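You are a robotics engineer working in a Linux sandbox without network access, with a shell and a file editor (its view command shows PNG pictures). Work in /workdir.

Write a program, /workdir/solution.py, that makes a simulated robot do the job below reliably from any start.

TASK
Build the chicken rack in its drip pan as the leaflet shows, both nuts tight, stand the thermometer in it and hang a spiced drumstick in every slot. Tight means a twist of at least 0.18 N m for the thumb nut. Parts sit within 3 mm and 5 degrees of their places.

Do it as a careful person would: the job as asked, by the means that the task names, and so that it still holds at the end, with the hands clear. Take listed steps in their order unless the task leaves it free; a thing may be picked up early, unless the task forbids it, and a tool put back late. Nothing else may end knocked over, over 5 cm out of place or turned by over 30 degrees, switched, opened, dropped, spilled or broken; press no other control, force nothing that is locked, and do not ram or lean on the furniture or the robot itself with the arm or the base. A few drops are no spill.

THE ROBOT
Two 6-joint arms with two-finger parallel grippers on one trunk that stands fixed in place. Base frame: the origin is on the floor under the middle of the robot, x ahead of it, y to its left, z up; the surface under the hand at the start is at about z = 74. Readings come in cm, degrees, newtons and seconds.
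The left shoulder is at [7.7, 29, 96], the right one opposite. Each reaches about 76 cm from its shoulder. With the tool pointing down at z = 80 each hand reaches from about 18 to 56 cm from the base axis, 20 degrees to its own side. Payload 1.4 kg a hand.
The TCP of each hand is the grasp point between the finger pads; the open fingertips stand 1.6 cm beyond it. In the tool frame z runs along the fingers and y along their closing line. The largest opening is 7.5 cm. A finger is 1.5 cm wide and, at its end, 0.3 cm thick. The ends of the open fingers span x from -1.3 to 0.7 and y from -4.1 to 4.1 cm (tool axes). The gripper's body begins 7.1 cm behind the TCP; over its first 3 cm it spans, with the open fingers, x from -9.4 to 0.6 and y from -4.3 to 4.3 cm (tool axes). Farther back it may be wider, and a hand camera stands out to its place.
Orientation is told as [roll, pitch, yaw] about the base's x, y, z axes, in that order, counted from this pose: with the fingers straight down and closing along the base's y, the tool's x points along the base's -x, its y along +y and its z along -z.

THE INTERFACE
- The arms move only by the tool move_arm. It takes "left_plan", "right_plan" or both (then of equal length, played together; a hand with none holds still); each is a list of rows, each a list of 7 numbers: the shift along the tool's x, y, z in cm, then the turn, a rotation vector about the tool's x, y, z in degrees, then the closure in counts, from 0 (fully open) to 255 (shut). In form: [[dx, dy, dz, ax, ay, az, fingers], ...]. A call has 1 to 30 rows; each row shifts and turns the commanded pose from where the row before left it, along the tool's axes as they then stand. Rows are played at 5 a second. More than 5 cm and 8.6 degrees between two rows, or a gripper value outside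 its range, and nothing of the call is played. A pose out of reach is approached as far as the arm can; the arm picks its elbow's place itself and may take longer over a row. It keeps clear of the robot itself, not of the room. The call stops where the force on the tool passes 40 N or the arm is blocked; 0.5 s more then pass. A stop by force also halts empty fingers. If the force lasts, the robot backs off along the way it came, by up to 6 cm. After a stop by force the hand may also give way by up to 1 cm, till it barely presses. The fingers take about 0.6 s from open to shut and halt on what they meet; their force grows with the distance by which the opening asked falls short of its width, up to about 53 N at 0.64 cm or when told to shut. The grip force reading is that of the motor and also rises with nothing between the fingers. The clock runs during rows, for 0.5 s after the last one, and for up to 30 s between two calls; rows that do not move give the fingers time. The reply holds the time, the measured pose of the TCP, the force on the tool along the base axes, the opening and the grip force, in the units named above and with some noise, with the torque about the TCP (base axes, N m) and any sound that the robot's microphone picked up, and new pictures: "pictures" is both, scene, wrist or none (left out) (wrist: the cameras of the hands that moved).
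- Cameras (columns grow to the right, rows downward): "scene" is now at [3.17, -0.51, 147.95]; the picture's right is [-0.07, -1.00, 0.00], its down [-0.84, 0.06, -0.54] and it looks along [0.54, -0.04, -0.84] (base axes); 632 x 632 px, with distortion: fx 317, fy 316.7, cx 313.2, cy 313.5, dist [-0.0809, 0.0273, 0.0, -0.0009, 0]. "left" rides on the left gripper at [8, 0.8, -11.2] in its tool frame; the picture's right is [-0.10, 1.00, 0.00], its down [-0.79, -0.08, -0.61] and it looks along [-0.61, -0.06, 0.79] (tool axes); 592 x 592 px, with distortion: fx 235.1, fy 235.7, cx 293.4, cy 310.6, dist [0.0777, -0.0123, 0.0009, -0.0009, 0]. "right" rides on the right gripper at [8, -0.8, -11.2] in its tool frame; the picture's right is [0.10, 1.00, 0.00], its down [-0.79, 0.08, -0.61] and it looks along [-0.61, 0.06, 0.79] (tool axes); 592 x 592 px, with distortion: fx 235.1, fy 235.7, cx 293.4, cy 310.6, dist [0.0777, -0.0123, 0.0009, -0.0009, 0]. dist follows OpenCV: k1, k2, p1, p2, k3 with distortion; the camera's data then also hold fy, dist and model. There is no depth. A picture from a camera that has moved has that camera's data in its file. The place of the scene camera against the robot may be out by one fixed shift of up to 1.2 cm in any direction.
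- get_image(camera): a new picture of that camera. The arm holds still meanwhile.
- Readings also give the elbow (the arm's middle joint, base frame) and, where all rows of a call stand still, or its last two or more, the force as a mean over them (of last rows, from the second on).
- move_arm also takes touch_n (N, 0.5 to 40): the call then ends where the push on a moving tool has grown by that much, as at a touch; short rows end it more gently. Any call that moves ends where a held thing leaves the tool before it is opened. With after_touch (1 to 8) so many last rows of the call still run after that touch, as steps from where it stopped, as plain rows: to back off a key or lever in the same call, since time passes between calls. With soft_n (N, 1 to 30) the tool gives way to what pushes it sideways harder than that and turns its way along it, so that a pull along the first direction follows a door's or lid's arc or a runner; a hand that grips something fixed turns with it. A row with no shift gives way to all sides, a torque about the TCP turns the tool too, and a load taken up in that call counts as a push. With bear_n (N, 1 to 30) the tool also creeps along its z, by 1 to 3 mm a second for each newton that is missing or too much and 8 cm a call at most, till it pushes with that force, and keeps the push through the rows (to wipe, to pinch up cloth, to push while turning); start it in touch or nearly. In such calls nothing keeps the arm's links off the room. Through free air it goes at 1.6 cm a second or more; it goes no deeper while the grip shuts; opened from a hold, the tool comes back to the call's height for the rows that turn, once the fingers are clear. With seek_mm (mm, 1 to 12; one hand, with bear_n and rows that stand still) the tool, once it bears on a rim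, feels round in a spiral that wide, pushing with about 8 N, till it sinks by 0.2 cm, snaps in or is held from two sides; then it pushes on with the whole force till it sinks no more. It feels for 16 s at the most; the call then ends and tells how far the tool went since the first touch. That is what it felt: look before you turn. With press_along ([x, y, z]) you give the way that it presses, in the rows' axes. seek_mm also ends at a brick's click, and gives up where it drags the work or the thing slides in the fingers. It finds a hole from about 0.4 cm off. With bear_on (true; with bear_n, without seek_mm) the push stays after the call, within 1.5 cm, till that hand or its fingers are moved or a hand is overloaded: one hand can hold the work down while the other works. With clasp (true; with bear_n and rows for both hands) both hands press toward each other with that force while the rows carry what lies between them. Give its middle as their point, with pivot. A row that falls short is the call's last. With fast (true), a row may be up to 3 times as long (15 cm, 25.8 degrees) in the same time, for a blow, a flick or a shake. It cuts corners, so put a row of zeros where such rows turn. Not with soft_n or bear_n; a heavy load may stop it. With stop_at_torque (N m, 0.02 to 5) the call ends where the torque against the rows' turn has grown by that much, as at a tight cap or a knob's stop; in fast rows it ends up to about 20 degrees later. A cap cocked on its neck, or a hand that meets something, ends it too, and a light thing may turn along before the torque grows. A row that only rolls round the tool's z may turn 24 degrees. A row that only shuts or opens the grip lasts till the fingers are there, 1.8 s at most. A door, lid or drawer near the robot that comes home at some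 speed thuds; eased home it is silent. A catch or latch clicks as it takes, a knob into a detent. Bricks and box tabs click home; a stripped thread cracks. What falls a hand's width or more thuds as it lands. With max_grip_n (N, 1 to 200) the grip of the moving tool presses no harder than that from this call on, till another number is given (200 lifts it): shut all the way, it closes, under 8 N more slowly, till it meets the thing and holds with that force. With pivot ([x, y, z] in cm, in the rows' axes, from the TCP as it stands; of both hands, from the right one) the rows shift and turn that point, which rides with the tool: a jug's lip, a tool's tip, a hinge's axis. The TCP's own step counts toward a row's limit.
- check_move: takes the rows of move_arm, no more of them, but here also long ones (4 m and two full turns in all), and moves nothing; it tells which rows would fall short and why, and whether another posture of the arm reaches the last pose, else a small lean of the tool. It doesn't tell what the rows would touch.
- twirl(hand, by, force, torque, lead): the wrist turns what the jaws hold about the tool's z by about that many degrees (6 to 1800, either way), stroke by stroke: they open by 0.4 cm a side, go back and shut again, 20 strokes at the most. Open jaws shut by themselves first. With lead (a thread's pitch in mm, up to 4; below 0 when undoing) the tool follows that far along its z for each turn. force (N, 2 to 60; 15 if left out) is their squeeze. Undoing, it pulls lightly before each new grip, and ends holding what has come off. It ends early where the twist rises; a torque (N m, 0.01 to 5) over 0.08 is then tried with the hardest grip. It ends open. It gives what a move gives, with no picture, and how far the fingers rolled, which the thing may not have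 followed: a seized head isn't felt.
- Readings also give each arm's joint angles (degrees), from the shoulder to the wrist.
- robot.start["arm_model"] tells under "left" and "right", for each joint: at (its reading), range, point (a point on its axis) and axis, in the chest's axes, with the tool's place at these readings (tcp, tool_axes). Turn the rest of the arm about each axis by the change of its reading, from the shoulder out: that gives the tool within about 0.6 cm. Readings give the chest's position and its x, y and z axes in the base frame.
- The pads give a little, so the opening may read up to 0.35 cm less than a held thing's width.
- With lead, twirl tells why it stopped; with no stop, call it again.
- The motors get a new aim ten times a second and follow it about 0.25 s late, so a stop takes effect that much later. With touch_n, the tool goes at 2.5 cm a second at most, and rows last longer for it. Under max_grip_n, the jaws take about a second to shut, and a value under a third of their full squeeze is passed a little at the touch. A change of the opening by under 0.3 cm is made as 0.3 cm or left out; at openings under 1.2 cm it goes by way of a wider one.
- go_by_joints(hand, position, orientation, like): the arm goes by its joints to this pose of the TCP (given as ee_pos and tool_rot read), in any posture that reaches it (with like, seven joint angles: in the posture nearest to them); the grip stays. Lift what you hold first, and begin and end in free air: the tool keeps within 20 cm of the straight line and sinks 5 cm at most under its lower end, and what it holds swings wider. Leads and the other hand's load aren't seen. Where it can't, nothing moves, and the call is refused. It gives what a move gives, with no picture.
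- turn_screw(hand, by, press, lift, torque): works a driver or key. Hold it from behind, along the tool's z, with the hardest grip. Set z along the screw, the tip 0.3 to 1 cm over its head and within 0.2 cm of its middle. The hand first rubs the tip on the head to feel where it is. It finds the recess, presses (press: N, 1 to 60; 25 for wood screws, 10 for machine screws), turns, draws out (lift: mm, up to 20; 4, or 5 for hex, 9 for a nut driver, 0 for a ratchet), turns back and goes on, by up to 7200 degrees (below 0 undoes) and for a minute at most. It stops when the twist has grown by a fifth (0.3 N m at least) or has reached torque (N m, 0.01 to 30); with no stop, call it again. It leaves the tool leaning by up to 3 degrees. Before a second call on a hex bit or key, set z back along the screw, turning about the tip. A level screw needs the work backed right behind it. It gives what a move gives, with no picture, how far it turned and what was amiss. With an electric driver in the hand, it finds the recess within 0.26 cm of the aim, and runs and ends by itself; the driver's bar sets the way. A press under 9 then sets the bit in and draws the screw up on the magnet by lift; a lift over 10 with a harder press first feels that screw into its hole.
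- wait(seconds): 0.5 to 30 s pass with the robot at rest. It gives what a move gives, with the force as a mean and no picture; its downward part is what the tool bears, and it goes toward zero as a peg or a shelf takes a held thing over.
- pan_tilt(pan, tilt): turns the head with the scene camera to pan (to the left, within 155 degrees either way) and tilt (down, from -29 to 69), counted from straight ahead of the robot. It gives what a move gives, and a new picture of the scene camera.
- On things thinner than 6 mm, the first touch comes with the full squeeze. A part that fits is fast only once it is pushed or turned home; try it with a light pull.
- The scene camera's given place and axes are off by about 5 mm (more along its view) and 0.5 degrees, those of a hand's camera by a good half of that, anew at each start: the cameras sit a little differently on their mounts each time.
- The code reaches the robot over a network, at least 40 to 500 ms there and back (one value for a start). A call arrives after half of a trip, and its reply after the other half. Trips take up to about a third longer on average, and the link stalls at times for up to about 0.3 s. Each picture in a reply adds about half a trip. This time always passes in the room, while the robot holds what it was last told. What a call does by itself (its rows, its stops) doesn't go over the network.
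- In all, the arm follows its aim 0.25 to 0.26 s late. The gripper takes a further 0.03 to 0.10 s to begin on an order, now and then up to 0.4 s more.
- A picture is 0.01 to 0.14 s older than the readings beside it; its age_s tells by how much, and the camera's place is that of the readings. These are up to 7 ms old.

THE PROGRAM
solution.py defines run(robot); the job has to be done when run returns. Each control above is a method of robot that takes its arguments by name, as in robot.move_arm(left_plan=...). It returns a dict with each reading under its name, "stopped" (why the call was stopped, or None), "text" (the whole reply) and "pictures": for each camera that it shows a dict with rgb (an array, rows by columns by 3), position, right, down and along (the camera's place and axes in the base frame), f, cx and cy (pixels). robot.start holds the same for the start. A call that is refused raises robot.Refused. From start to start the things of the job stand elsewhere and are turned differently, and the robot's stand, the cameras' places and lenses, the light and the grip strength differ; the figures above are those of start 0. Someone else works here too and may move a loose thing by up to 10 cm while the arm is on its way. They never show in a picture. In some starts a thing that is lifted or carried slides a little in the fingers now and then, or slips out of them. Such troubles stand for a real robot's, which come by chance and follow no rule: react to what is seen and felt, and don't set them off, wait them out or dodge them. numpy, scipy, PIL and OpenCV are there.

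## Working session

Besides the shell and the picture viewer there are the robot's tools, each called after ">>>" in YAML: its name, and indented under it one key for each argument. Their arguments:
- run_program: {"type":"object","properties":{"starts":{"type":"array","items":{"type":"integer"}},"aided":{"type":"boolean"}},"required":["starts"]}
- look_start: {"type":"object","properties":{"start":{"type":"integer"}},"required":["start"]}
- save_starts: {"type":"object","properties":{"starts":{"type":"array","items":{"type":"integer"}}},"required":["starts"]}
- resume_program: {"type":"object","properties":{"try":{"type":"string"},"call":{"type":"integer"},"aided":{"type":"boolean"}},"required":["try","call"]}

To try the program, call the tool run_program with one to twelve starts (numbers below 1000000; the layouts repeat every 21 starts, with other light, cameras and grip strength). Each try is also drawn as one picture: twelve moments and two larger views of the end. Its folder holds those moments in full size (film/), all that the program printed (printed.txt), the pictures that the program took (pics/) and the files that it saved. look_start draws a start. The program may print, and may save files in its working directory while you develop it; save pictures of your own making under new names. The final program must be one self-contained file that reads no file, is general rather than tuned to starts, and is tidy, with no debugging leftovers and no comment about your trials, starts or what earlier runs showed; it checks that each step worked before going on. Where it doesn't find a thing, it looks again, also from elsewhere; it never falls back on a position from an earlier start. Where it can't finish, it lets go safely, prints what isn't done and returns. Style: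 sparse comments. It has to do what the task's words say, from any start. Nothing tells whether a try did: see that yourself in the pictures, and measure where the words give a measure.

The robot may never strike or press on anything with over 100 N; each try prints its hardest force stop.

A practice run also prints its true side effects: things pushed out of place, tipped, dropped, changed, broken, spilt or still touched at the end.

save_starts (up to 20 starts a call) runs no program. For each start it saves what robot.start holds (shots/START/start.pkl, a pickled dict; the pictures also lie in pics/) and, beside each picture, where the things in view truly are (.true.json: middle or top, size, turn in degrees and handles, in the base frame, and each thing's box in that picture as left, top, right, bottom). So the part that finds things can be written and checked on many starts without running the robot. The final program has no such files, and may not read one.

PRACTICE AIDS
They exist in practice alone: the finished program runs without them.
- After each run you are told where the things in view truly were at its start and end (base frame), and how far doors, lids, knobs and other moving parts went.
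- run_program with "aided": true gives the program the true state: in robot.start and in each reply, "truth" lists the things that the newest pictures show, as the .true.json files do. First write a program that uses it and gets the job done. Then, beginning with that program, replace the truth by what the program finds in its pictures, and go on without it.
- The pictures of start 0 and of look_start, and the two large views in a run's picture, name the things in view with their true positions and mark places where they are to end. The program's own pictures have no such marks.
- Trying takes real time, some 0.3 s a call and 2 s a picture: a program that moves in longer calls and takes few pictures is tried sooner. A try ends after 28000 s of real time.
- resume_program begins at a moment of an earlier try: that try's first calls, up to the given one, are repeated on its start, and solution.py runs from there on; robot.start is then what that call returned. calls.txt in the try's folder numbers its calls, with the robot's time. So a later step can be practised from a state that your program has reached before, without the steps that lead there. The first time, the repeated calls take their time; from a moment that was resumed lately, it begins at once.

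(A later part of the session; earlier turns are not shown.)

```bash
cd /workdir; cat src/i_grasp.py src/j_work.py x/job.py
```

```text
# ---------------------------------------------------------------- choosing grips

BACK = 4.5
Grip = collections.namedtuple('Grip', 'pose width cost')
Reach = collections.namedtuple('Reach', 'cost spin away')


def fan(point, closing, width, depths, cost):
    """Grips on one point from all sides; a depth says how far beyond the TCP that point lies."""
    first = -X if closing[2] else -Z
    for a in range(0, 360, 8):
        z = turn(a * closing) @ first
        for y in (closing, -closing) if point[0] or point[1] else (closing,):
            for k, depth in enumerate(depths):
                yield Grip(pose(np.array(point) - depth * z, np.c_[np.cross(y, z), y, z]), width, cost + 0.4 * k)


GRIPS = {kind: [grip for line in lines for grip in fan(*line)] for kind, lines in {
    'upright': [((0, 0, 14.6), Y, 4.0, [0.5], 0.5), ((0, 0, 14.6), X, 2.2, [0.5], 0.5), ((0, 0, 11.5), Y, 2.2, [0.5], 0),
                ((0, 0, 11.5), X, 1.0, [0.5], 0), ((0, 0, 6), Y, 2.2, [0.7], 0)],
    'brace': [((x, 0, 0.1), Y, 1.2, [1.1, 1.3], x / 3) for x in (0, 3, 6, 9)],
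    'rail': [((x, 0, 1.2), Y, 0.8, [0.9, 1.2], x / 2 - 1.5) for x in (3, 5.5, 8)] + [((0, 0, 1.4), Y, 2.0, [0.8, 1.1], 1)],
    'nut': [((0, 0, 1.2), Y, 2.85, [0.8, 1.1], 0)],
    'thermometer': [((0, 0, 3.55), Y, 3.6, [0.8], 0), ((1.1, 0, 3.55), Z, 1.2, [1.1], 2)]
    + [((0, 0, z), Y, 0.34, [1.0], 2 - z / 3) for z in (1.5, -1, -3)],
    'drumstick': [((0, 0, KNOB), Y, 2.25, [0.8], 0), ((0, 0, 2.9), Y, 1.25, [0.9], 2), ((0, 0, -2.4), Y, 3.8, [0.6], 4)],
}.items()}


def spins(kind, T):
    """The turns that leave a thing looking the same."""
    if kind in ROUND:
        level = heading(T[2, :2])
        return [pose(R=Rz(level + a)) for a in range(0, 360, 12)]
    return [pose(R=Rz(a) @ Rx(b)) for a in (0, 180) for b in ((0, 90, 180, 270) if kind == 'brace' else (0,))]


def strain(q):
    """A cost for postures near the joints' ends, where nothing is left for corrections."""
    return 3 * (np.maximum(1 - spare(q) / [10, 10, 20, 10, 25, 15], 0) ** 2).sum(-1)


def reaches(arm, thing, way, slack, choice=None):
    """For each grip with which the arm can lead the thing along a way and let go at its end, how best to do it."""
    T, carried = way[-1], np.array(way[:-1]) @ inv(way[-1])
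    grips, turns = GRIPS[thing.kind], np.array(spins(thing.kind, T))
    which = np.array([(i, k) for i in (range(len(grips)) if choice is None else choice) for k in range(len(turns))])
    if not len(which):
        return {}
    tools = T @ turns[which[:, 1]] @ np.array([g.pose for g in grips])[which[:, 0]]
    keep = np.flatnonzero(tools[:, 2, 2] < 0.2)
    keep = np.repeat(keep[spare(arm.solve(tools[keep])).min(1) > 0], 3)
    which, tools = which[keep], tools[keep]
    back, across = -tools[:, :3, 2], tools[:, :3, 1]
    share = np.resize([0.5, 0, 1], len(keep))[:, None]
    away = unit((1 - share) * back + share * unit(Z - across[:, 2:] * across + 0.1 * back))
    stations = np.repeat(tools[:, None], 3 + len(carried), 1)
    stations[:, :3, :3, 3] += away[:, None] * [[0], [BACK / 2], [BACK]]
    stations[:, 3:] = carried @ stations[:, 3:]
    Q = arm.solve(stations)
    widths, best = np.array([g.width for g in grips])[which[:, 0]], {}
    for width in np.unique(widths):
        rows = np.flatnonzero((widths == width) & (spare(Q).min((1, 2)) > 0))
        balls, room = gripper_shape(round(width + slack, 1)).balls, np.full(len(rows), 2.5)
        for k in range(Q.shape[1]):
            if len(rows):
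                free = arm.clearance(Q[rows, k], width + slack, [thing], alone=True, enough=2.5) - 0.6 * (k == 2)
                if k < 3:
                    M = inv(T) @ stations[rows, k]
                    P = balls[:, :3] @ M[:, :3, :3].transpose(0, 2, 1) + M[:, None, :3, 3]
                    own = thing.shape.distance(P.reshape(-1, 3), np.tile(balls[:, 3] + 1, len(rows)))
                    own = (own.reshape(len(rows), -1) - balls[:, 3]).min(1)
                    free = np.minimum(free, np.maximum(own, 5 * own - 2.2))
                room = np.minimum(room, free)
                rows, room = rows[room > 0.5], room[room > 0.5]
        costs = strain(Q[rows]).max(1, initial=0) + 0.8 / room + 4 * across[rows, 2] ** 2 + 0.5 * (1 - back[rows, 2])
        for row, cost in zip(rows, costs):
            i, k = which[row]
            if i not in best or cost < best[i].cost - 0.02:
                best[i] = Reach(cost, turns[k], away[row])
    return best


# ---------------------------------------------------------------- looking, taking and putting down

PARK = np.array([-50, -10, 100, 70, 90, 0.0])
SEEN = 0.5
Hop = collections.namedtuple('Hop', 'arm grip take give way')


class Worker:
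    def __init__(self, robot):
        self.robot = robot
        self.world = World(robot.start)
        self.arms = {h: Arm(robot, self.world, h) for h in HANDS}
        self.pan = self.world.one('pan')
        self.views = collections.deque(maxlen=5)

    def picture(self, camera):
        self.views.append(self.world.view(camera, self.robot.get_image(camera=camera)['pictures'][camera]))
        return self.views[-1]

    def look(self, cameras, *things):
        return self.world.follow([self.picture(camera) for camera in cameras], things)

    def park(self, arm):
        if norm((arm.q - PARK) * LEVER) > 5:
            arm.travel(PARK)

    def nearer(self, point):
        return self.arms['left' if point[1] > 0 else 'right']

    def face(self, arm, points, near, far, lowest=35, unlike=None):
        """Brings a hand's camera to where it sees the points, if possible not along a given direction."""
        world, rng, n = self.world, self.world.rng, 4000
        points = np.reshape(points, (-1, 3))
        A = Rz(rng.uniform(0, 360, n)) @ Ry(rng.uniform(90 + lowest, 175, n)) @ Rz(rng.uniform(0, 360, n))
        distance, aside = rng.uniform(near, far, n), rng.uniform(-25, 25, n)
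        eyes = points.mean(0) - distance[:, None] * A[:, :, 2]
        T = np.tile(np.eye(4), (n, 1, 1))
        T[:, :3, :3] = A @ Rx(aside) @ Ry(rng.uniform(5, 25, n))
        T[:, :3, 3] = eyes - T[:, :3, :3] @ world.mount[arm.hand][:3, 3]
        Q = arm.solve(T)
        cost = 2 * distance / near + strain(Q) + np.linalg.norm((Q - arm.q) * LEVER, axis=1) / 60 + abs(aside) / 80
        if unlike is not None:
            cost += 2.5 * (A[:, :, 2] @ unit(unlike)) ** 2
        best = [i for i in np.argsort(cost) if spare(Q[i]).min() > 2][:250]
        options = []
        for i in np.array(best)[arm.clearance(Q[best], load=arm.load) > 2.5][:40] if best else ():
            there = copy.copy(world)
            there.q = {**world.q, arm.hand: Q[i] - world.joint_error(arm.hand, Q[i])}
            lost = there.hidden(arm.hand, eyes[i], points + 2.2 * unit(eyes[i] - points))
            seen = apply(inv(T[i] @ world.mount[arm.hand]), points)
            options.append((cost[i] + 8 * (lost | (abs(seen[:, :2]).max(1) > 1.05 * seen[:, 2])).mean(), i))
        if not options:
            raise Trouble('no place to look from')
        arm.travel(Q[min(options)[1]])

    def accept(self, things, found, least):
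        """Gives the best poses that were found to things of one kind that are still missing."""
        world = self.world
        for score, T in found:
            missing = [t for t in things if not t.known]
            apart = [norm(T[:3, 3] - world.pose(t)[:3, 3]) for t in world.all(things[0].kind) if t.known]
            if missing and score > least and min(apart, default=99) > {'board': 20, 'nut': 2.5}.get(things[0].kind, 4):
                world.put(missing[0], T, lying(1.0, 4))

    def survey(self):
        world = self.world
        for arm in self.arms.values():
            world.see_fingers(world.view(arm.hand, self.robot.start['pictures'][arm.hand]))
        for arm in self.arms.values():
            arm.travel(np.r_[min(arm.q[0], 25), PARK[1:]])
            arm.travel(PARK)
        view = world.view('scene', self.robot.pan_tilt(pan=-4, tilt=60)['pictures']['scene'])
        self.views.append(view)
        for kind in ('table', 'leaflet', 'board', 'drumstick', 'pan', 'rail', 'brace', 'upright'):
            things = world.all(kind)
            found = find(world, [view], things[0], (55, 0), 25 if kind == 'table' else 65, count=6 + len(things))
            self.accept(things, found, 0.2 if kind == 'table' else 0.45)
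        world.see(view, search=False)
        for kind in ('rail', 'brace', 'pan'):
            self.face(self.arms['left'], world.pose(world.one(kind))[:3, 3] + 2 * Z, 28, 40, 50)
            self.look(['left'])
        self.park(self.arms['left'])
        self.views.append(view)
        edge = world.pose(world.one('table'))[:3, 3] - [35, 0, -2]
        for x, y in ((15, -5), (10, -38), (28, -42), (42, -35)):
            self.face(self.arms['right'], edge + [x, y, 0], 28, 45, 40)
            self.look(['right'])
        for kind in ('block', 'thermometer', 'nut'):
            self.accept(world.all(kind), find(world, self.views, world.one(kind), (55, 0), 65), 0.3 if kind == 'block' else 0.5)
        world.see(self.views[-1], search=False)

    def confirm(self, camera, thing):
        if self.look([camera], thing).get(thing, 1) < SEEN:
            raise Trouble('the %s is not where it was' % thing.kind)

    def options(self, thing, way, slack):
        return {(arm, i): reach for arm in self.arms.values() for i, reach in reaches(arm, thing, way, slack).items()}

    def plan(self, thing, way):
        now, grips = self.world.pose(thing), GRIPS[thing.kind]
        start, end = self.options(thing, [shifted(now, 3 * Z), now], 1.6), self.options(thing, way, 1.0)
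        both = [(start[k].cost + end[k].cost + grips[k[1]].cost, k) for k in start if k in end]
        if not both:
            raise Trouble('no grip on the %s' % thing.kind)
        key = min(both, key=lambda b: b[0])[1]
        return Hop(key[0], grips[key[1]], start[key], end[key], way)

    def take(self, thing, hop, force=200):
        world, arm = self.world, hop.arm

        def target(back):
            return shifted(world.pose(thing) @ hop.take.spin @ hop.grip.pose, back * hop.take.away)

        self.park(self.arms[arm.other])
        arm.jaws(hop.grip.width + 1.6)
        arm.travel(arm.solve(target(BACK)))
        self.confirm(arm.hand, thing)
        arm.glide(target(2.2))
        arm.settle(target(2.2), PAD, (0.2, 0.2, 0.3, 2, 2, 2))
        self.confirm(arm.hand, thing)
        arm.glide(target(0))
        arm.settle(target(0), PAD, (0.12, 0.12, 0.12, 1, 1, 1))
        self.confirm(arm.hand, thing)
        arm.jaws(0, force)
        if not -0.55 < arm.width - hop.grip.width < 0.3:
            self.let_go(hop, hop.take.away)
            raise Trouble('missed the %s' % thing.kind)
        world.hand_over(thing, arm.hand)
        arm.expect(MASS[thing.kind])
        world.loosen(thing, (0.04, 0.15, 0.04, 1, 0.5, 1), arm.tool[:3, :3], apply(arm.tool, PAD))
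        middle = apply(hop.take.spin @ hop.grip.pose, PAD)
        world.assume(thing, lambda T: apply(T, middle)[1:2], [0.04])
        arm.glide(shifted(arm.tool, 3 * Z))

    def let_go(self, hop, away, parent=None):
        arm, thing = hop.arm, hop.arm.load
        arm.press(0 * Z)
        if thing:
            self.world.hand_over(thing, parent)
        arm.jaws(max(hop.grip.width, arm.width) + 1.0)
        arm.glide(shifted(arm.tool, BACK * away))

class Job(Worker):
    def aim(self, hop, T):
        return T @ hop.give.spin @ inv(hop.take.spin) @ inv(hop.arm.load.local)

    def miss(self, hop, T, tip=(0, 0, 0)):
        return gap(T @ hop.give.spin @ inv(hop.take.spin), self.world.pose(hop.arm.load), tip)

    def seat(self, hop, entry, cameras, within, tip=(0, 0, 0), size=(0.25, 0.25, 0), sunk=0.35):
        arm, thing = hop.arm, hop.arm.load
        tip = apply(hop.take.spin @ inv(hop.give.spin), tip)
        point = lambda: apply(thing.local, tip)
        height = lambda: self.miss(hop, entry(), tip)[2]
        for attempt in range(8):
            line = arm.rates(point())[:3, 1] / arm.rates(point())[2, 1]
            line = line if angle(line, Z) < 17 else Z
            offset = 0.06 * math.sqrt(attempt) * (Rz(137 * attempt) @ X) * np.sign(size) + 0.45 * line
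            if attempt and line is not Z:
                arm.dip(height() - 0.45, point())
            else:
                arm.glide(self.aim(hop, shifted(entry(), offset)), point=point())
            for k in range(4):
                self.look(cameras, self.pan, thing)
                say('  over', self.miss(hop, shifted(entry(), offset), tip), arm.force)
                if arm.settle(self.aim(hop, shifted(entry(), offset)), point(), within, line) < 1.6:
                    break
            for k in range(2):
                if height() > -sunk and line is not Z:
                    arm.dip(height() + 0.5, point()); say('  dip', self.miss(hop, entry(), tip), arm.force)
                elif height() > -sunk:
                    arm.glide(self.aim(hop, shifted(entry(), -0.5 * Z)), 0.25, 0 * Z, point()); say('  down', self.miss(hop, entry(), tip), arm.force)
                if height() > -0.15 and not k and (line is Z or attempt % 2):
                    arm.stir(self.aim(hop, shifted(entry(), (height() - 0.05) * Z)), point(), size, 0.6 + 0.1 * attempt)
                    say('  stir', self.miss(hop, entry(), tip), arm.force)
            if height() < -sunk:
                self.look(cameras, self.pan, thing); say('  seen', self.miss(hop, entry(), tip))
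                if height() < 0.1 - sunk:
                    return
        raise Trouble('did not go in')

    def helper(self, arm, points):
        other = self.arms[arm.other]
        self.face(other, points, 16, 35, 15, np.reshape(points, (-1, 3)).mean(0) - self.world.camera(arm.hand)[0][:3, 3])
        return [arm.hand, other.hand]

    def finish(self, hop, thing, cameras):
        self.look(cameras, self.pan, thing)
        self.let_go(hop, hop.give.away, self.pan)
        for t in [thing] + self.world.all('upright'): self.world.loosen(t, (0.05, 0.05, 0.05, 0.4, 0.4, 0.4))
        self.look(cameras, self.pan, thing)
        for t in self.world.things:
            if t.parent is self.pan: say('seated', t.kind, twist_of(t.local))
            if t.parent is self.pan and t.kind == 'upright': self.world.assume(t, lambda T: T[:2, 2], [0.001] * 2)

    def upright(self, thing, end):
        w = self.world
        x = end * SPAN * np.sign(w.pose(self.pan)[0, 0])
        goal = lambda: w.pose(self.pan) @ pose((x, 0, FLOOR))
        hop = self.plan(thing, [shifted(goal(), 3 * Z), goal()]); arm = hop.arm
        self.take(thing, hop)
        arm.travel(arm.solve(self.aim(hop, shifted(goal(), 3 * Z))))
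        cameras = self.helper(arm, apply(goal(), [(0, y, 1) for y in (-4, 4)]))
        self.look(cameras, self.pan, thing)
        self.seat(hop, lambda: shifted(goal(), 0.7 * Z), cameras, (0.07, 0.07, 0.25, 1, 1.5, 0.5))
        arm.glide(self.aim(hop, goal()), 0.25, 0 * Z)
        self.finish(hop, thing, cameras)

    def across(self, z, down=0):
        a, b = sorted((apply(self.world.pose(t), z * Z) for t in self.world.all('upright')), key=lambda p: p[0])
        return pose(np.r_[(a + b)[:2] / 2, TABLE + FLOOR + z - down], Rz(heading(b - a)))

    def brace(self):
        w = self.world; thing = w.one('brace')
        goal = lambda: self.across(FOOT + 0.6)
        way = lambda: [goal() @ T for T in (pose((0, 4, 6), Ry(-13)), pose((0, 0, 5), Ry(-13)), pose((0, 0, 1.8)), pose())]
        hop = self.plan(thing, way()); arm = hop.arm
        self.take(thing, hop)
        arm.travel(arm.solve(self.aim(hop, way()[0])))
        cameras = self.helper(arm, apply(goal(), [(-12, 0, 1), (-10, 0, 3)]))
        self.look(cameras, self.pan, thing)
        for k in (0, 1):
            arm.glide(self.aim(hop, way()[k]))
            arm.settle(self.aim(hop, way()[k]), thing.local[:3, 3], (0.08, 0.2, 0.25, 2, 1, 0.7))
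            self.look(cameras, self.pan, thing); say('  way', self.miss(hop, way()[k]))
        ends = lambda a, b: goal() @ pose((a + b) / 2 * Z, Ry(math.degrees((a - b) / 25)))
        self.seat(hop, lambda: ends(1, 2.1), cameras, (0.12, 0.07, 0.25, 2, 0.8, 0.7), (-12.5, 0, 0), (0, 0.25, 0))
        cameras = self.helper(arm, apply(goal(), [(12, 0, 1), (10, 0, 1)]))
        point = apply(thing.local @ hop.take.spin @ inv(hop.give.spin), 12.5 * X)
        arm.settle(self.aim(hop, ends(0.3, 1.2)), point, (0.2, 0.1, 0.2, 2, 0.6, 1))
        self.look(cameras, self.pan, thing); say('  rest', self.miss(hop, ends(0.3, 1.2)))
        middle = self.aim(hop, ends(0.3, 1.0))
        arm.press(0 * Z); w.hand_over(thing, self.pan); arm.jaws(1.55)
        arm.follow(arm.solve(np.array([shifted(middle, 0.7 * t * math.sin(4 * math.pi * t) * goal()[:3, 1]) for t in np.linspace(0.1, 1, 29)])), 1, 0 * Z)
        arm.jaws(2.4); arm.glide(shifted(arm.tool, BACK * hop.give.away))
        w.put(thing, goal(), (0.05, 0.05, 0.05, 1, 0.2, 0.3), self.pan); self.look(cameras, self.pan, thing); say('seated', twist_of(thing.local)); return
        self.finish(hop, thing, cameras)

    def rail(self):
        w = self.world; thing = w.one('rail')
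        goal = lambda: self.across(STUD_TOP, STUD_TOP - SHOULDER)
        hop = self.plan(thing, [shifted(goal(), 4 * Z), goal()]); arm = hop.arm
        self.take(thing, hop)
        arm.travel(arm.solve(self.aim(hop, shifted(goal(), 4 * Z))))
        cameras = self.helper(arm, apply(goal(), [(-13.4, 0, 1), (-13.4, 0, -2), (-12, 0, 4.5)]))
        self.look(cameras, self.pan, thing)
        ends = lambda a, b: goal() @ pose((a + b) / 2 * Z, Ry(math.degrees((a - b) / 26.8)))
        def onto(T, end):
            stud = max(w.all('upright'), key=lambda t: end * w.pose(t)[0, 3])
            return shifted(T, (apply(w.pose(stud), STUD_TOP * Z) - apply(T, end * SPAN * X)) * [1, 1, 0])
        self.seat(hop, lambda: onto(ends(1.6, 2.9), -1), cameras, (0.04, 0.04, 0.25, 2, 0.8, 0.4), (-SPAN, 0, 0))
        cameras = self.helper(arm, apply(goal(), [(13.4, 0, 1), (13.4, 0, -2), (12, 0, 2.5)]))
        self.seat(hop, lambda: onto(ends(0.5, 1.6), 1), cameras, (0.04, 0.04, 0.25, 2, 0.6, 0.7), (SPAN, 0, 0))
        arm.glide(self.aim(hop, goal()), 0.25, 0 * Z)
        self.finish(hop, thing, cameras)

    def nut(self, thing, end):
        w = self.world
        stud = max(w.all('upright'), key=lambda t: end * w.pose(t)[0, 3])
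        goal = lambda: pose(apply(w.pose(stud), STUD_TOP * Z) - 1.3 * Z)
        hop = self.plan(thing, [shifted(goal(), 4 * Z), goal()]); arm = hop.arm
        self.take(thing, hop)
        arm.travel(arm.solve(self.aim(hop, shifted(goal(), 4 * Z))))
        cameras = self.helper(arm, apply(goal(), [(0, 0, 1)]))
        self.look(cameras, self.pan, thing)
        self.seat(hop, lambda: shifted(goal(), 1.3 * Z), cameras, (0.04, 0.04, 0.25, 2, 2, 30), sunk=-0.3)
        for f in (4, 8, 0):
            arm.follow([arm.q] * 2, 2, np.array([0, 0, -f, 0, 0, 0.]), thing.local[:3, 3]); say('press', f, self.miss(hop, goal()), arm.force)
        self.look(cameras, self.pan, thing); say('nut', self.miss(hop, goal()))
```

```bash
cd /workdir; cat x/dev.py x/e5.py x/e6.py x/e7.py; cat v/fake.py v/lib.py; ls v runs
```

```text
# ---- development aids
import pickle, time, traceback
np.set_printoptions(precision=2, suppress=True, linewidth=190)
KIND={'drip pan':'pan','rack upright':'upright','cross brace':'brace','slotted rail':'rail','oven thermometer':'thermometer','spiced drumstick':'drumstick','thumb nut':'nut'}
MID={'pan':1,'upright':8.2,'brace':0,'rail':1,'thermometer':0,'drumstick':0,'nut':.9}
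def true_pose(t):
    k=KIND[t['name']]
    R=Rz(t['yaw'])@Rx(t['tilt']) if k in('drumstick','thermometer') else Rz(t['yaw']+90)
    return k,pose(np.array(t['centre'])-R[:,2]*MID[k],R)
class Recorder:
    def __init__(s, robot):
        s.robot=robot; s.Refused=robot.Refused; s.start=robot.start; s.log=[('start',{},s.pack(robot.start))]
    def pack(s,r):
        r=dict(r)
        if r.get('pictures'): r['pictures']={c:{**p,'rgb':cv2.imencode('.png',np.asarray(p['rgb']),[cv2.IMWRITE_PNG_COMPRESSION,1])[1]} for c,p in r['pictures'].items()}
        return r
    def __getattr__(s,name):
        def f(**kw):
            r=getattr(s.robot,name)(**kw); s.log.append((name,kw,s.pack(r))); s.last=r; return r
        return f
    def save(s): pickle.dump(s.log,open('log.pkl','wb'))
def room18(w,truth):
    for t in truth:
        k,T=true_pose(t); w.put(next(a for a in w.all(k) if not a.known),T,lying(.04,.3))
    w.put(w.one('leaflet'),pose((59.96,-11.95,74),Rz(3.03)),lying(.3,.5)); w.put(w.one('block'),pose((50,-41,74)),lying(.1,.5))
    w.put(w.all('board')[0],pose((40.5,-25.65,74),Rz(1)),lying(.3,.5)); w.put(w.all('board')[1],pose((38.4,18.4,74),Rz(-2.7)),lying(.3,.5)); w.put(w.one('table'),pose((53,-3,74)),lying(.5,.2))
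LOG=open('dbg.txt','w'); REC=[]
def say(*a):
    print('%4d'%(len(REC[0].log)-1 if REC else 0),*a,file=LOG,flush=True)
def off(w,t,truth):
    T=w.pose(t); c=[U for k,U in map(true_pose,[a for a in truth or [] if a['name'] in KIND]) if k==t.kind and norm(U[:3,3]-T[:3,3])<5]
    if not c: return None
    m=[0,0,MID[t.kind]]; return min((apply(T,m)-apply(U,m) for U in c),key=norm)
def report(w,truth):
    for t in w.things:
        if t.kind!='drumstick' or not t.known: say('  ',t.kind,t.known and (w.pose(t)[:3,3],round(heading(w.pose(t)[:,0])),off(w,t,truth)))
def instrument(j,r):
    REC.append(r); w=j.world; look=j.look
    def look2(cameras,*things,**k):
        A=[w.pose(h) for h in cameras if h!='scene']; L=[t.local for t in things]; t0=time.time(); s=look(cameras,*things,**k); t0=time.time()-t0
        say('see',''.join(c[0] for c in cameras),'inn',*['%.2f'%norm(gap(a,w.pose(h))[:3]) for a,h in zip(A,[c for c in cameras if c!='scene'])],' '.join('%s%d'%(t.kind[:2],min(9,v*10)) for t,v in s.items() if t.kind not in('drumstick','board','leaflet') and t not in things),'d'+''.join('%d'%min(9,v*10) for t,v in s.items() if t.kind=='drumstick' and t not in things),
            *['| %s %.2f moved %.2f/%.1f'%(t.kind[:2],s.get(t,-1),norm(gap(l,t.local)[:3]),norm(gap(l,t.local)[3:])) for t,l in zip(things,L)],*[off(w,t,r.last.get('truth'))-off(w,j.pan,r.last.get('truth')) for t in things if t is not j.pan and off(w,t,r.last.get('truth')) is not None and off(w,j.pan,r.last.get('truth')) is not None])
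        for i,view in zip(range(-len(cameras),0),list(j.views)[-len(cameras):]):
            r.log[i][2]['world']=([(t.known,t.parent if not isinstance(t.parent,Thing) else w.things.index(t.parent),t.local) for t in w.things],w.x.copy(),view.readings,w.mount)
        r.log[-1][2]['ck']=snapshot(j)
        return s
    j.look=look2
    plan=j.plan
    def plan2(thing,*a,**k):
        t0=time.time(); hop=plan(thing,*a,**k); T=w.pose(thing)@hop.take.spin@hop.grip.pose; U=hop.way[-1]@hop.give.spin@hop.grip.pose
        say('PLAN',thing.kind,'%.0fs'%(time.time()-t0),hop.arm.hand,'w',hop.grip.width,'at',T[:3,3].round(),'q',hop.arm.solve(T).round(),'to',U[:3,3].round(),'q',hop.arm.solve(U).round(),'cost %.1f %.1f'%(hop.take.cost,hop.give.cost)); return hop
    j.plan=plan2
    for a in j.arms.values():
        def wrap_(a=a,jaws=a.jaws,call=a.call):
            def jaws2(*x,**k): jaws(*x,**k); x[0]==0 and LOUD[0]<50 and say('jaws',x,a.width,a.reply[a.hand+'_grasp_force'])
            def call2(*x,**k):
                s=call(*x,**k); extra=[l for l in a.reply['text'].split('\n') if not l.startswith(('left_','right_','time','chest','head','left joints','right joints'))]
                if extra or s: say('TEXT',s,extra)
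                return s
            def settle2(goal,point=(0,0,0),*x,settle=a.settle,**k):
                n=len(r.log); f=a.follow; L=[gap(goal,a.tool,point)]
                def f2(*y,**z): f(*y,**z); L.append(gap(goal,a.tool,point))
                a.follow=f2
                try: return settle(goal,point,*x,**k)
                finally:
                    del a.follow; len(L)>LOUD[0] and say("settle",*[l[:3] for l in L])
            a.jaws=jaws2; a.call=call2; a.settle=settle2
        wrap_()
    global find
    f0=find
    def find2(w,views,thing,*a,**k):
        t0=time.time(); f=f0(w,views,thing,*a,**k); g=[]
        for s,T in f:
            if all(norm(T[:3,3]-U[:3,3])>4 for _,U in g): g.append((s,T))
        say('find',thing.kind,'%.0fs'%(time.time()-t0),' '.join('%.2f(%.0f,%.0f)'%(s,T[0,3],T[1,3]) for s,T in g[:len(w.all(thing.kind))+2][-4:])); return f
    find=find2
def stare(j,arm,point,way,near,far=None,spread=12):
    w=j.world; n=6000; rng=w.rng; d=unit(unit(way)+rng.normal(size=(n,3))*math.radians(spread)); x=unit(np.cross(rng.normal(size=(n,3)),d))
    C=np.tile(np.eye(4),(n,1,1)); C[:,:3,:3]=np.stack([x,np.cross(d,x),d],-1)@Rx(rng.uniform(-40,-5,n)); r=rng.uniform(near,far or near+3,n); C[:,:3,3]=point-d*r[:,None]
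    Q=arm.solve(C@inv(w.mount[arm.hand])); ok=spare(Q).min(1)>2; Q,d,r=Q[ok],d[ok],r[ok]; ok=arm.clearance(Q,load=arm.load)>1.2; Q,d,r=Q[ok],d[ok],r[ok]
    arm.travel(Q[np.argmin(strain(Q)+20*(1-d@unit(way))+4*r/near)])
def snapshot(j):
    w=j.world; n=len(REC[0].log)-1+BASE[0]; idx=lambda p:w.things.index(p) if isinstance(p,Thing) else p
    return pickle.dumps(dict(n=n,things=[{**{k:v for k,v in vars(t).items() if k!='shape'},'parent':idx(t.parent)} for t in w.things],
           w={k:v for k,v in vars(w).items() if k not in('things','see')},arms={h:{k:({x:y for x,y in v.items() if x!='pictures'} if k=='reply' else v) for k,v in vars(a).items() if k not in('robot','world') and not callable(v)} for h,a in j.arms.items()},
           job={k:v for k,v in vars(j).items() if isinstance(v,(int,float,np.ndarray,str))}))
def checkpoint(j,name):
    n=len(REC[0].log)-1+BASE[0]; open('ck%d.pkl'%n,'wb').write(snapshot(j)); say('CHECKPOINT',n,name)
BASE=[0]; LOUD=[2]
def restore(j,path):
    if '@' in path: path,i=path.split('@'); d=pickle.loads(pickle.load(open(path+'/log.pkl','rb'))[int(i)][2]['ck'])
    else: d=pickle.load(open(path,'rb'))
    w=j.world; vars(w).update(d['w']); BASE[0]=d['n']; vars(j).update(d['job'])
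    for t,v in zip(w.things,d['things']):
        vars(t).update(v)
        if isinstance(t.parent,int): t.parent=w.things[t.parent]
    for h,a in j.arms.items(): vars(a).update(d['arms'][h])
def begin(robot,resume=None):
    r=Recorder(robot)
    if resume:
        s=pickle.load(open('/workdir/shots/0/start.pkl','rb')); r.start={**s,**{k:v for k,v in robot.start.items() if k!='pictures'}}
    j=Job(r)
    if resume: restore(j,'/workdir/runs/'+resume)
    instrument(j,r); return r,j

def run(robot):
    r, j = begin(robot, '016_start3/ck296.pkl')
    w = j.world; arm = j.arms['right']; left = j.arms['left']; thing = arm.load
    try:
        arm.glide(shifted(arm.tool, 1.5 * Z)); w.loosen(thing, (.1, .1, .1, 1, 1, 1))
        stud = min(w.all('upright'), key=lambda t: w.pose(t)[0, 3])
        cameras = ['right', 'left']; j.look(cameras, j.pan, thing)
        checkpoint(j, 'over')
        entry = lambda: pose(apply(w.pose(stud), STUD_TOP * Z), Rz(heading(w.pose(thing)[:, 0])))
        point = lambda: thing.local[:3, 3]
        miss = lambda: gap(entry(), w.pose(thing))
        aim = lambda v: shifted(entry(), v) @ inv(thing.local)
        arm.glide(aim(0.4 * Z))
        for off in [(0, 0, 0)]:
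            line = arm.rates(point())[:3, 1] / arm.rates(point())[2, 1]
            for k in range(3):
                j.look(cameras, j.pan, thing)
                if arm.settle(aim(0.4 * line + off), point(), (0.04, 0.04, 0.2, 1.5, 1.5, 30), line) < 1.3: break
            for k in range(2):
                arm.dip(0.8 if not k else 0.5, point()); say('dip', miss(), arm.force)
            j.look(cameras, j.pan, thing); say('seen', miss())
            checkpoint(j, 'on')
            for v in (X, -X, Y, -Y, 0 * X):
                arm.follow([arm.q] * 2, 1, 1.3 * v - 2 * Z, point()); say('wiggle', v, miss(), arm.force)
    except Exception: say(traceback.format_exc()); print(traceback.format_exc()[-100:])
    r.save()

def run(robot):
    r, j = begin(robot, '023_start3@56')
    w = j.world; arm = j.arms['right']; left = j.arms['left']; thing = arm.load; LOUD[0] = 99
    try:
        stud = min(w.all('upright'), key=lambda t: w.pose(t)[0, 3])
        cameras = ['right', 'left']
        top = lambda: apply(w.pose(stud), STUD_TOP * Z)
        miss = lambda: gap(pose(top(), Rz(heading(w.pose(thing)[:, 0]))), w.pose(thing))
        local = pose((0, 0, 2.1), DOWN); point = local[:3, 3]
        thing = next(t for t in w.all('nut') if t.parent)
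        def spin(by, push):
            N = arm.tool @ local; a = heading(N[:, 0]); p = w.pose(thing)[:3, 3]
            arm.follow(arm.solve(np.array([pose(p, Rz(a - by * t)) @ inv(local) for t in eased(3 + int(abs(by) / 15))])), 0, push, point, fast=True)
            return apply(arm.tool, point) - p
        arm.jaws(0, 45); a0 = heading(arm.tool[:, 0])
        for k in range(22):
            b = spin(9 + k / 3, 0 * Z)
            say('turn %.1f' % wrap(a0 - heading(arm.tool[:, 0])), b, arm.force, arm.reply['right_ft_torque'], arm.width, arm.reply['right_grasp_force'], 'lag', gap(w.told['right'], arm.aim)[5].round(2))
            if k % 3 == 2: j.look(['left'], j.pan); say(twist_of(j.pan.local))
    except Exception: say(traceback.format_exc()); print(traceback.format_exc()[-100:])
    r.save()

def run(robot):
    r, j = begin(robot, '023_start3@56')
    w = j.world; arm = j.arms['right']; rail = w.one('rail')
    try:
        arm.glide(shifted(arm.tool, 5 * Z))
        for side, k, slot, force in ((-1, 0, 4, 200), (-1, 1, 3, 6), (1, 1, 4, 20)):
            thing = sorted((t for t in w.all('drumstick') if side * (w.pose(t)[1, 3] + 10) > 0 and not t.parent), key=lambda t: t.local[0, 3])[0]
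            def goal(y=3.15, z=0):
                T = w.pose(rail); T = pose(T[:3, 3], Rz(wrap(heading(T[:, 0]), 180)))
                return T @ pose((SLOTS[slot], side * y, PLATE - 4.48 + z))
            hop = j.plan(thing, [goal(7.5, 0.9), goal(5, 0.9), goal(3.15, 0.9)]); arm = hop.arm
            say(hop.grip.pose[:3, 2], hop.grip.pose[:3, 3])
            j.take(thing, hop, force)
            j.look([arm.hand], thing); say('lifted', w.pose(thing)[:3, 2], [(t['centre'], t['tilt']) for t in r.last.get('truth', []) if 'drum' in t['name'] and norm(t['centre'] - w.pose(thing)[:3, 3]) < 5])
            arm.travel(arm.solve(j.aim(hop, goal(9, 0.9))))
            cameras = [arm.hand]
            for y in (7, 5.2, 3.1):
                j.look(cameras, j.pan, thing); say('at', j.miss(hop, goal(), 4 * Z), [(t['centre'], t['tilt']) for t in r.last.get('truth', []) if 'drum' in t['name'] and norm(t['centre'] - w.pose(thing)[:3, 3]) < 4], arm.force, arm.drag[-1])
                arm.glide(j.aim(hop, goal(y, 0.9)), push=None if y > 4 else 0 * Z)
                if y > 4: arm.settle(j.aim(hop, goal(y, 0.9)), apply(thing.local, 4 * Z), (0.1, 0.3, 0.15, 5, 5, 10))
            j.look(cameras, j.pan, thing); say('in', j.miss(hop, goal(), 4 * Z))
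            arm.dip(0.6, apply(thing.local, 4 * Z)); say('low', j.miss(hop, goal(), 4 * Z))
            j.let_go(hop, hop.give.away, j.pan)
            w.put(thing, goal(), (.1, .2, .1, 2, 2, 0), j.pan); j.look(cameras, j.pan, thing); say('hung', gap(goal(), w.pose(thing)))
        thing = w.one('thermometer')
        goal = lambda: pose(apply(w.pose(rail), 2 * Z) - 2.95 * Z)
        hop = j.plan(thing, [shifted(goal(), 9 * Z), shifted(goal(), 4 * Z), goal()]); arm = hop.arm
        j.take(thing, hop, 30)
        arm.travel(arm.solve(j.aim(hop, shifted(goal(), 9 * Z))))
        cameras = j.helper(arm, apply(goal(), [(0, 0, 3), (0, 0, 7)]))
        j.look(cameras, j.pan, thing)
        j.seat(hop, lambda: shifted(goal(), 7.1 * Z), cameras, (0.06, 0.06, 0.25, 2, 2, 30), (0, 0, -4.15))
        for z in (5.5, 4, 2, 0):
            arm.glide(j.aim(hop, shifted(goal(), z * Z)), 0.4, 0 * Z); say('down', j.miss(hop, goal()), arm.force)
        j.finish(hop, thing, cameras)
    except Exception: say(traceback.format_exc()); print(traceback.format_exc()[-100:])
    r.save()
# kinematic stand-in for the robot, to catch coding errors
import sys,pickle,importlib.util,numpy as np,time
from scipy.spatial.transform import Rotation as Rot
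import os; os.chdir('/tmp')
sp=importlib.util.spec_from_file_location('s','/workdir/solution.py'); S=importlib.util.module_from_spec(sp); sp.loader.exec_module(S)
class Fake:
    class Refused(Exception): pass
    def __init__(s,start):
        s.start=start; s.r=dict(start); w=S.World(start); s.T=dict(w.told); s.C=dict(w.told); s.mount=w.mount; s.n=0; s.rows=0
    def move_arm(s,**kw):
        s.n+=1
        for h in S.HANDS:
            for row in kw.get(h+'_plan',[]):
                assert max(S.norm(row[:3])/5,S.norm(row[3:6])/8.6)<=(3 if kw.get('fast') else 1); s.rows+=1
                s.C[h]=s.C[h]@S.twist(np.array(row[:6])); s.T[h]=s.C[h]; s.r[h+'_width']=7.5*(1-row[6]/255) if row[6]<255 else S.HOP.grip.width if hasattr(S,'HOP') else 2.7
            T=s.T[h]; s.r[h+'_ee_pos']=T[:3,3]; s.r[h+'_tool_rot']=Rot.from_matrix(T[:3,:3]@S.DOWN).as_euler('xyz',degrees=True); s.r[h+'_joint angles']=np.insert(S.inverse(h,T),2,0)
        return {**s.r,'pictures':{}}
    def pan_tilt(s,**k): return s.get_image('scene')
    def get_image(s,camera):
        p=dict(s.start['pictures'][camera])
        if camera!='scene': C=s.T[camera]@s.mount[camera]; p.update(position=C[:3,3],right=C[:3,0],down=C[:3,1],along=C[:3,2])
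        return {'pictures':{camera:p}}
if __name__=='__main__':
    f=Fake(pickle.load(open('/workdir/shots/%s/start.pkl'%sys.argv[1],'rb'))); t=time.time()
    S.World.match=S.World.see=lambda w,v,*a,**k:{t:1. for t in w.things}
    take=S.Worker.take; fo=S.Arm.follow; S.force_torque=lambda *a:np.zeros(6)
    def fo2(a,*x,**k): a.drag[:]=0; fo(a,*x,**k)
    S.Arm.follow=fo2
    def take2(s,thing,hop,*a,**k): S.HOP=hop; return take(s,thing,hop,*a,**k)
    S.Worker.take=take2; f0=S.find; S.find=lambda w,V,*a,**k:f0(w,[w.view('scene',f.start['pictures']['scene'])],*a,**k)
    rs=S.restore
    def rs2(j,p):
        rs(j,p); f.C={h:j.world.told[h] for h in S.HANDS}; f.T=dict(f.C); f.mount=j.world.mount
        for h,a in j.arms.items(): a.aim=f.C[h]; f.r[h+'_width']=a.width
    S.restore=rs2
    S.run(f); print(f.n,f.rows,time.time()-t)
import glob,pickle,json,sys,time,os
for f in sorted(glob.glob('/workdir/src/[a-z]_*.py')): exec(compile(open(f).read(),f,'exec'))
np.set_printoptions(precision=2,suppress=True,linewidth=190)
KIND={'drip pan':'pan','rack upright':'upright','cross brace':'brace','slotted rail':'rail','oven thermometer':'thermometer','spiced drumstick':'drumstick','thumb nut':'nut'}
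MID={'pan':1,'upright':8.2,'brace':0,'rail':1,'thermometer':0,'drumstick':0,'nut':.9}
def true_pose(t):
    k=KIND[t['name']]
    R=Rz(t['yaw'])@Rx(t['tilt']) if k in('drumstick','thermometer') else Rz(t['yaw']+90)
    return k,pose(np.array(t['centre'])-R[:,2]*MID[k],R)
def overlay(w,view,size=600,box=None,skip=()):
    ms=w.matches(view,skip); im=np.clip(view.rgb[...,::-1],0,255).astype(np.uint8)
    c,h=(view.size/2,view.size[0]/2) if box is None else (np.array(box[:2]),box[2])
    k=size/(2*h); M=np.array([[k,0,size/2-k*c[0]],[0,k,size/2-k*c[1]]]); im=cv2.warpAffine(im,M,(size,size),flags=cv2.INTER_CUBIC)
    for m in ms:
        m.linearise(view,np.zeros(6)); m.measure(view,np.full(len(m.points),2.))
        for p,g in zip(m.uv,m.good): cv2.circle(im,tuple(((M[:,:2]@p+M[:,2])*8).round().astype(int).tolist()),6,(0,255,0) if g else (255,0,255),-1,cv2.LINE_AA,3)
    return im if view.camera=='scene' else im[::-1,::-1].copy()
def sheet(ims,cols,out='/workdir/v/a.png'):
    H=max(i.shape[0] for i in ims);W=max(i.shape[1] for i in ims)
    ims=[cv2.copyMakeBorder(i,0,H-i.shape[0],0,W-i.shape[1],0) for i in ims]
    while len(ims)%cols: ims.append(ims[0]*0)
    cv2.imwrite(out,np.vstack([np.hstack(ims[i:i+cols]) for i in range(0,len(ims),cols)]))
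def load_pic(f):
    j=json.load(open(f[:-4]+'.json')); j['rgb']=cv2.imread(f)[...,::-1]; return j
def load_log(d):
    L=pickle.load(open('/workdir/runs/%s/log.pkl'%d,'rb'))
    for n,kw,r in L:
        if r.get('pictures'): r={**r,'pictures':{c:{**p,'rgb':cv2.imdecode(p['rgb'],1)} for c,p in r['pictures'].items()}}
        yield n,kw,r
def layout(s):
    d=pickle.load(open(f'/workdir/shots/{s}/start.pkl','rb')); w=World(d)
    for t,T in zip(w.things,pickle.load(open(f'/workdir/v/w{s//10}.pkl','rb'))[s]):
        if T is not None: w.put(t,T,lying(.1,.3))
    class R: start=d
    return w,{h:Arm(R,w,h) for h in HANDS}
runs:
002_start1
003_start18
004_start18
005_start18
006_start8
007_start10
008_start10
009_start18
009_start39
009_start60
010_start18
010_start3
011_start3
012_start3
013_start3
014_start3
015_start3
016_start3
017_start3
018_start18
018_start3
019_start3
020_start3
021_start3
022_start3
023_start3
024_start3
025_start3

v:
a.png
a0.png
cal.pkl
crops.py
fake.py
hyst.py
lay.py
lib.py
m0.png
m1.png
m_fing.py
m_grip.py
m_grip2.py
m_pan.py
m_rail.py
m_room.py
m_up.py
m_up2.py
meas.py
mkworlds.py
mont.py
old_shape.py
py
show.py
t1.py
t10.py
t11.py
t12.py
t13.py
t14.py
t2.py
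t3.py
t4.py
t5.py
t6.py
t7.py
t8.py
t9.py
up.pkl
w0.pkl
w1.pkl
```

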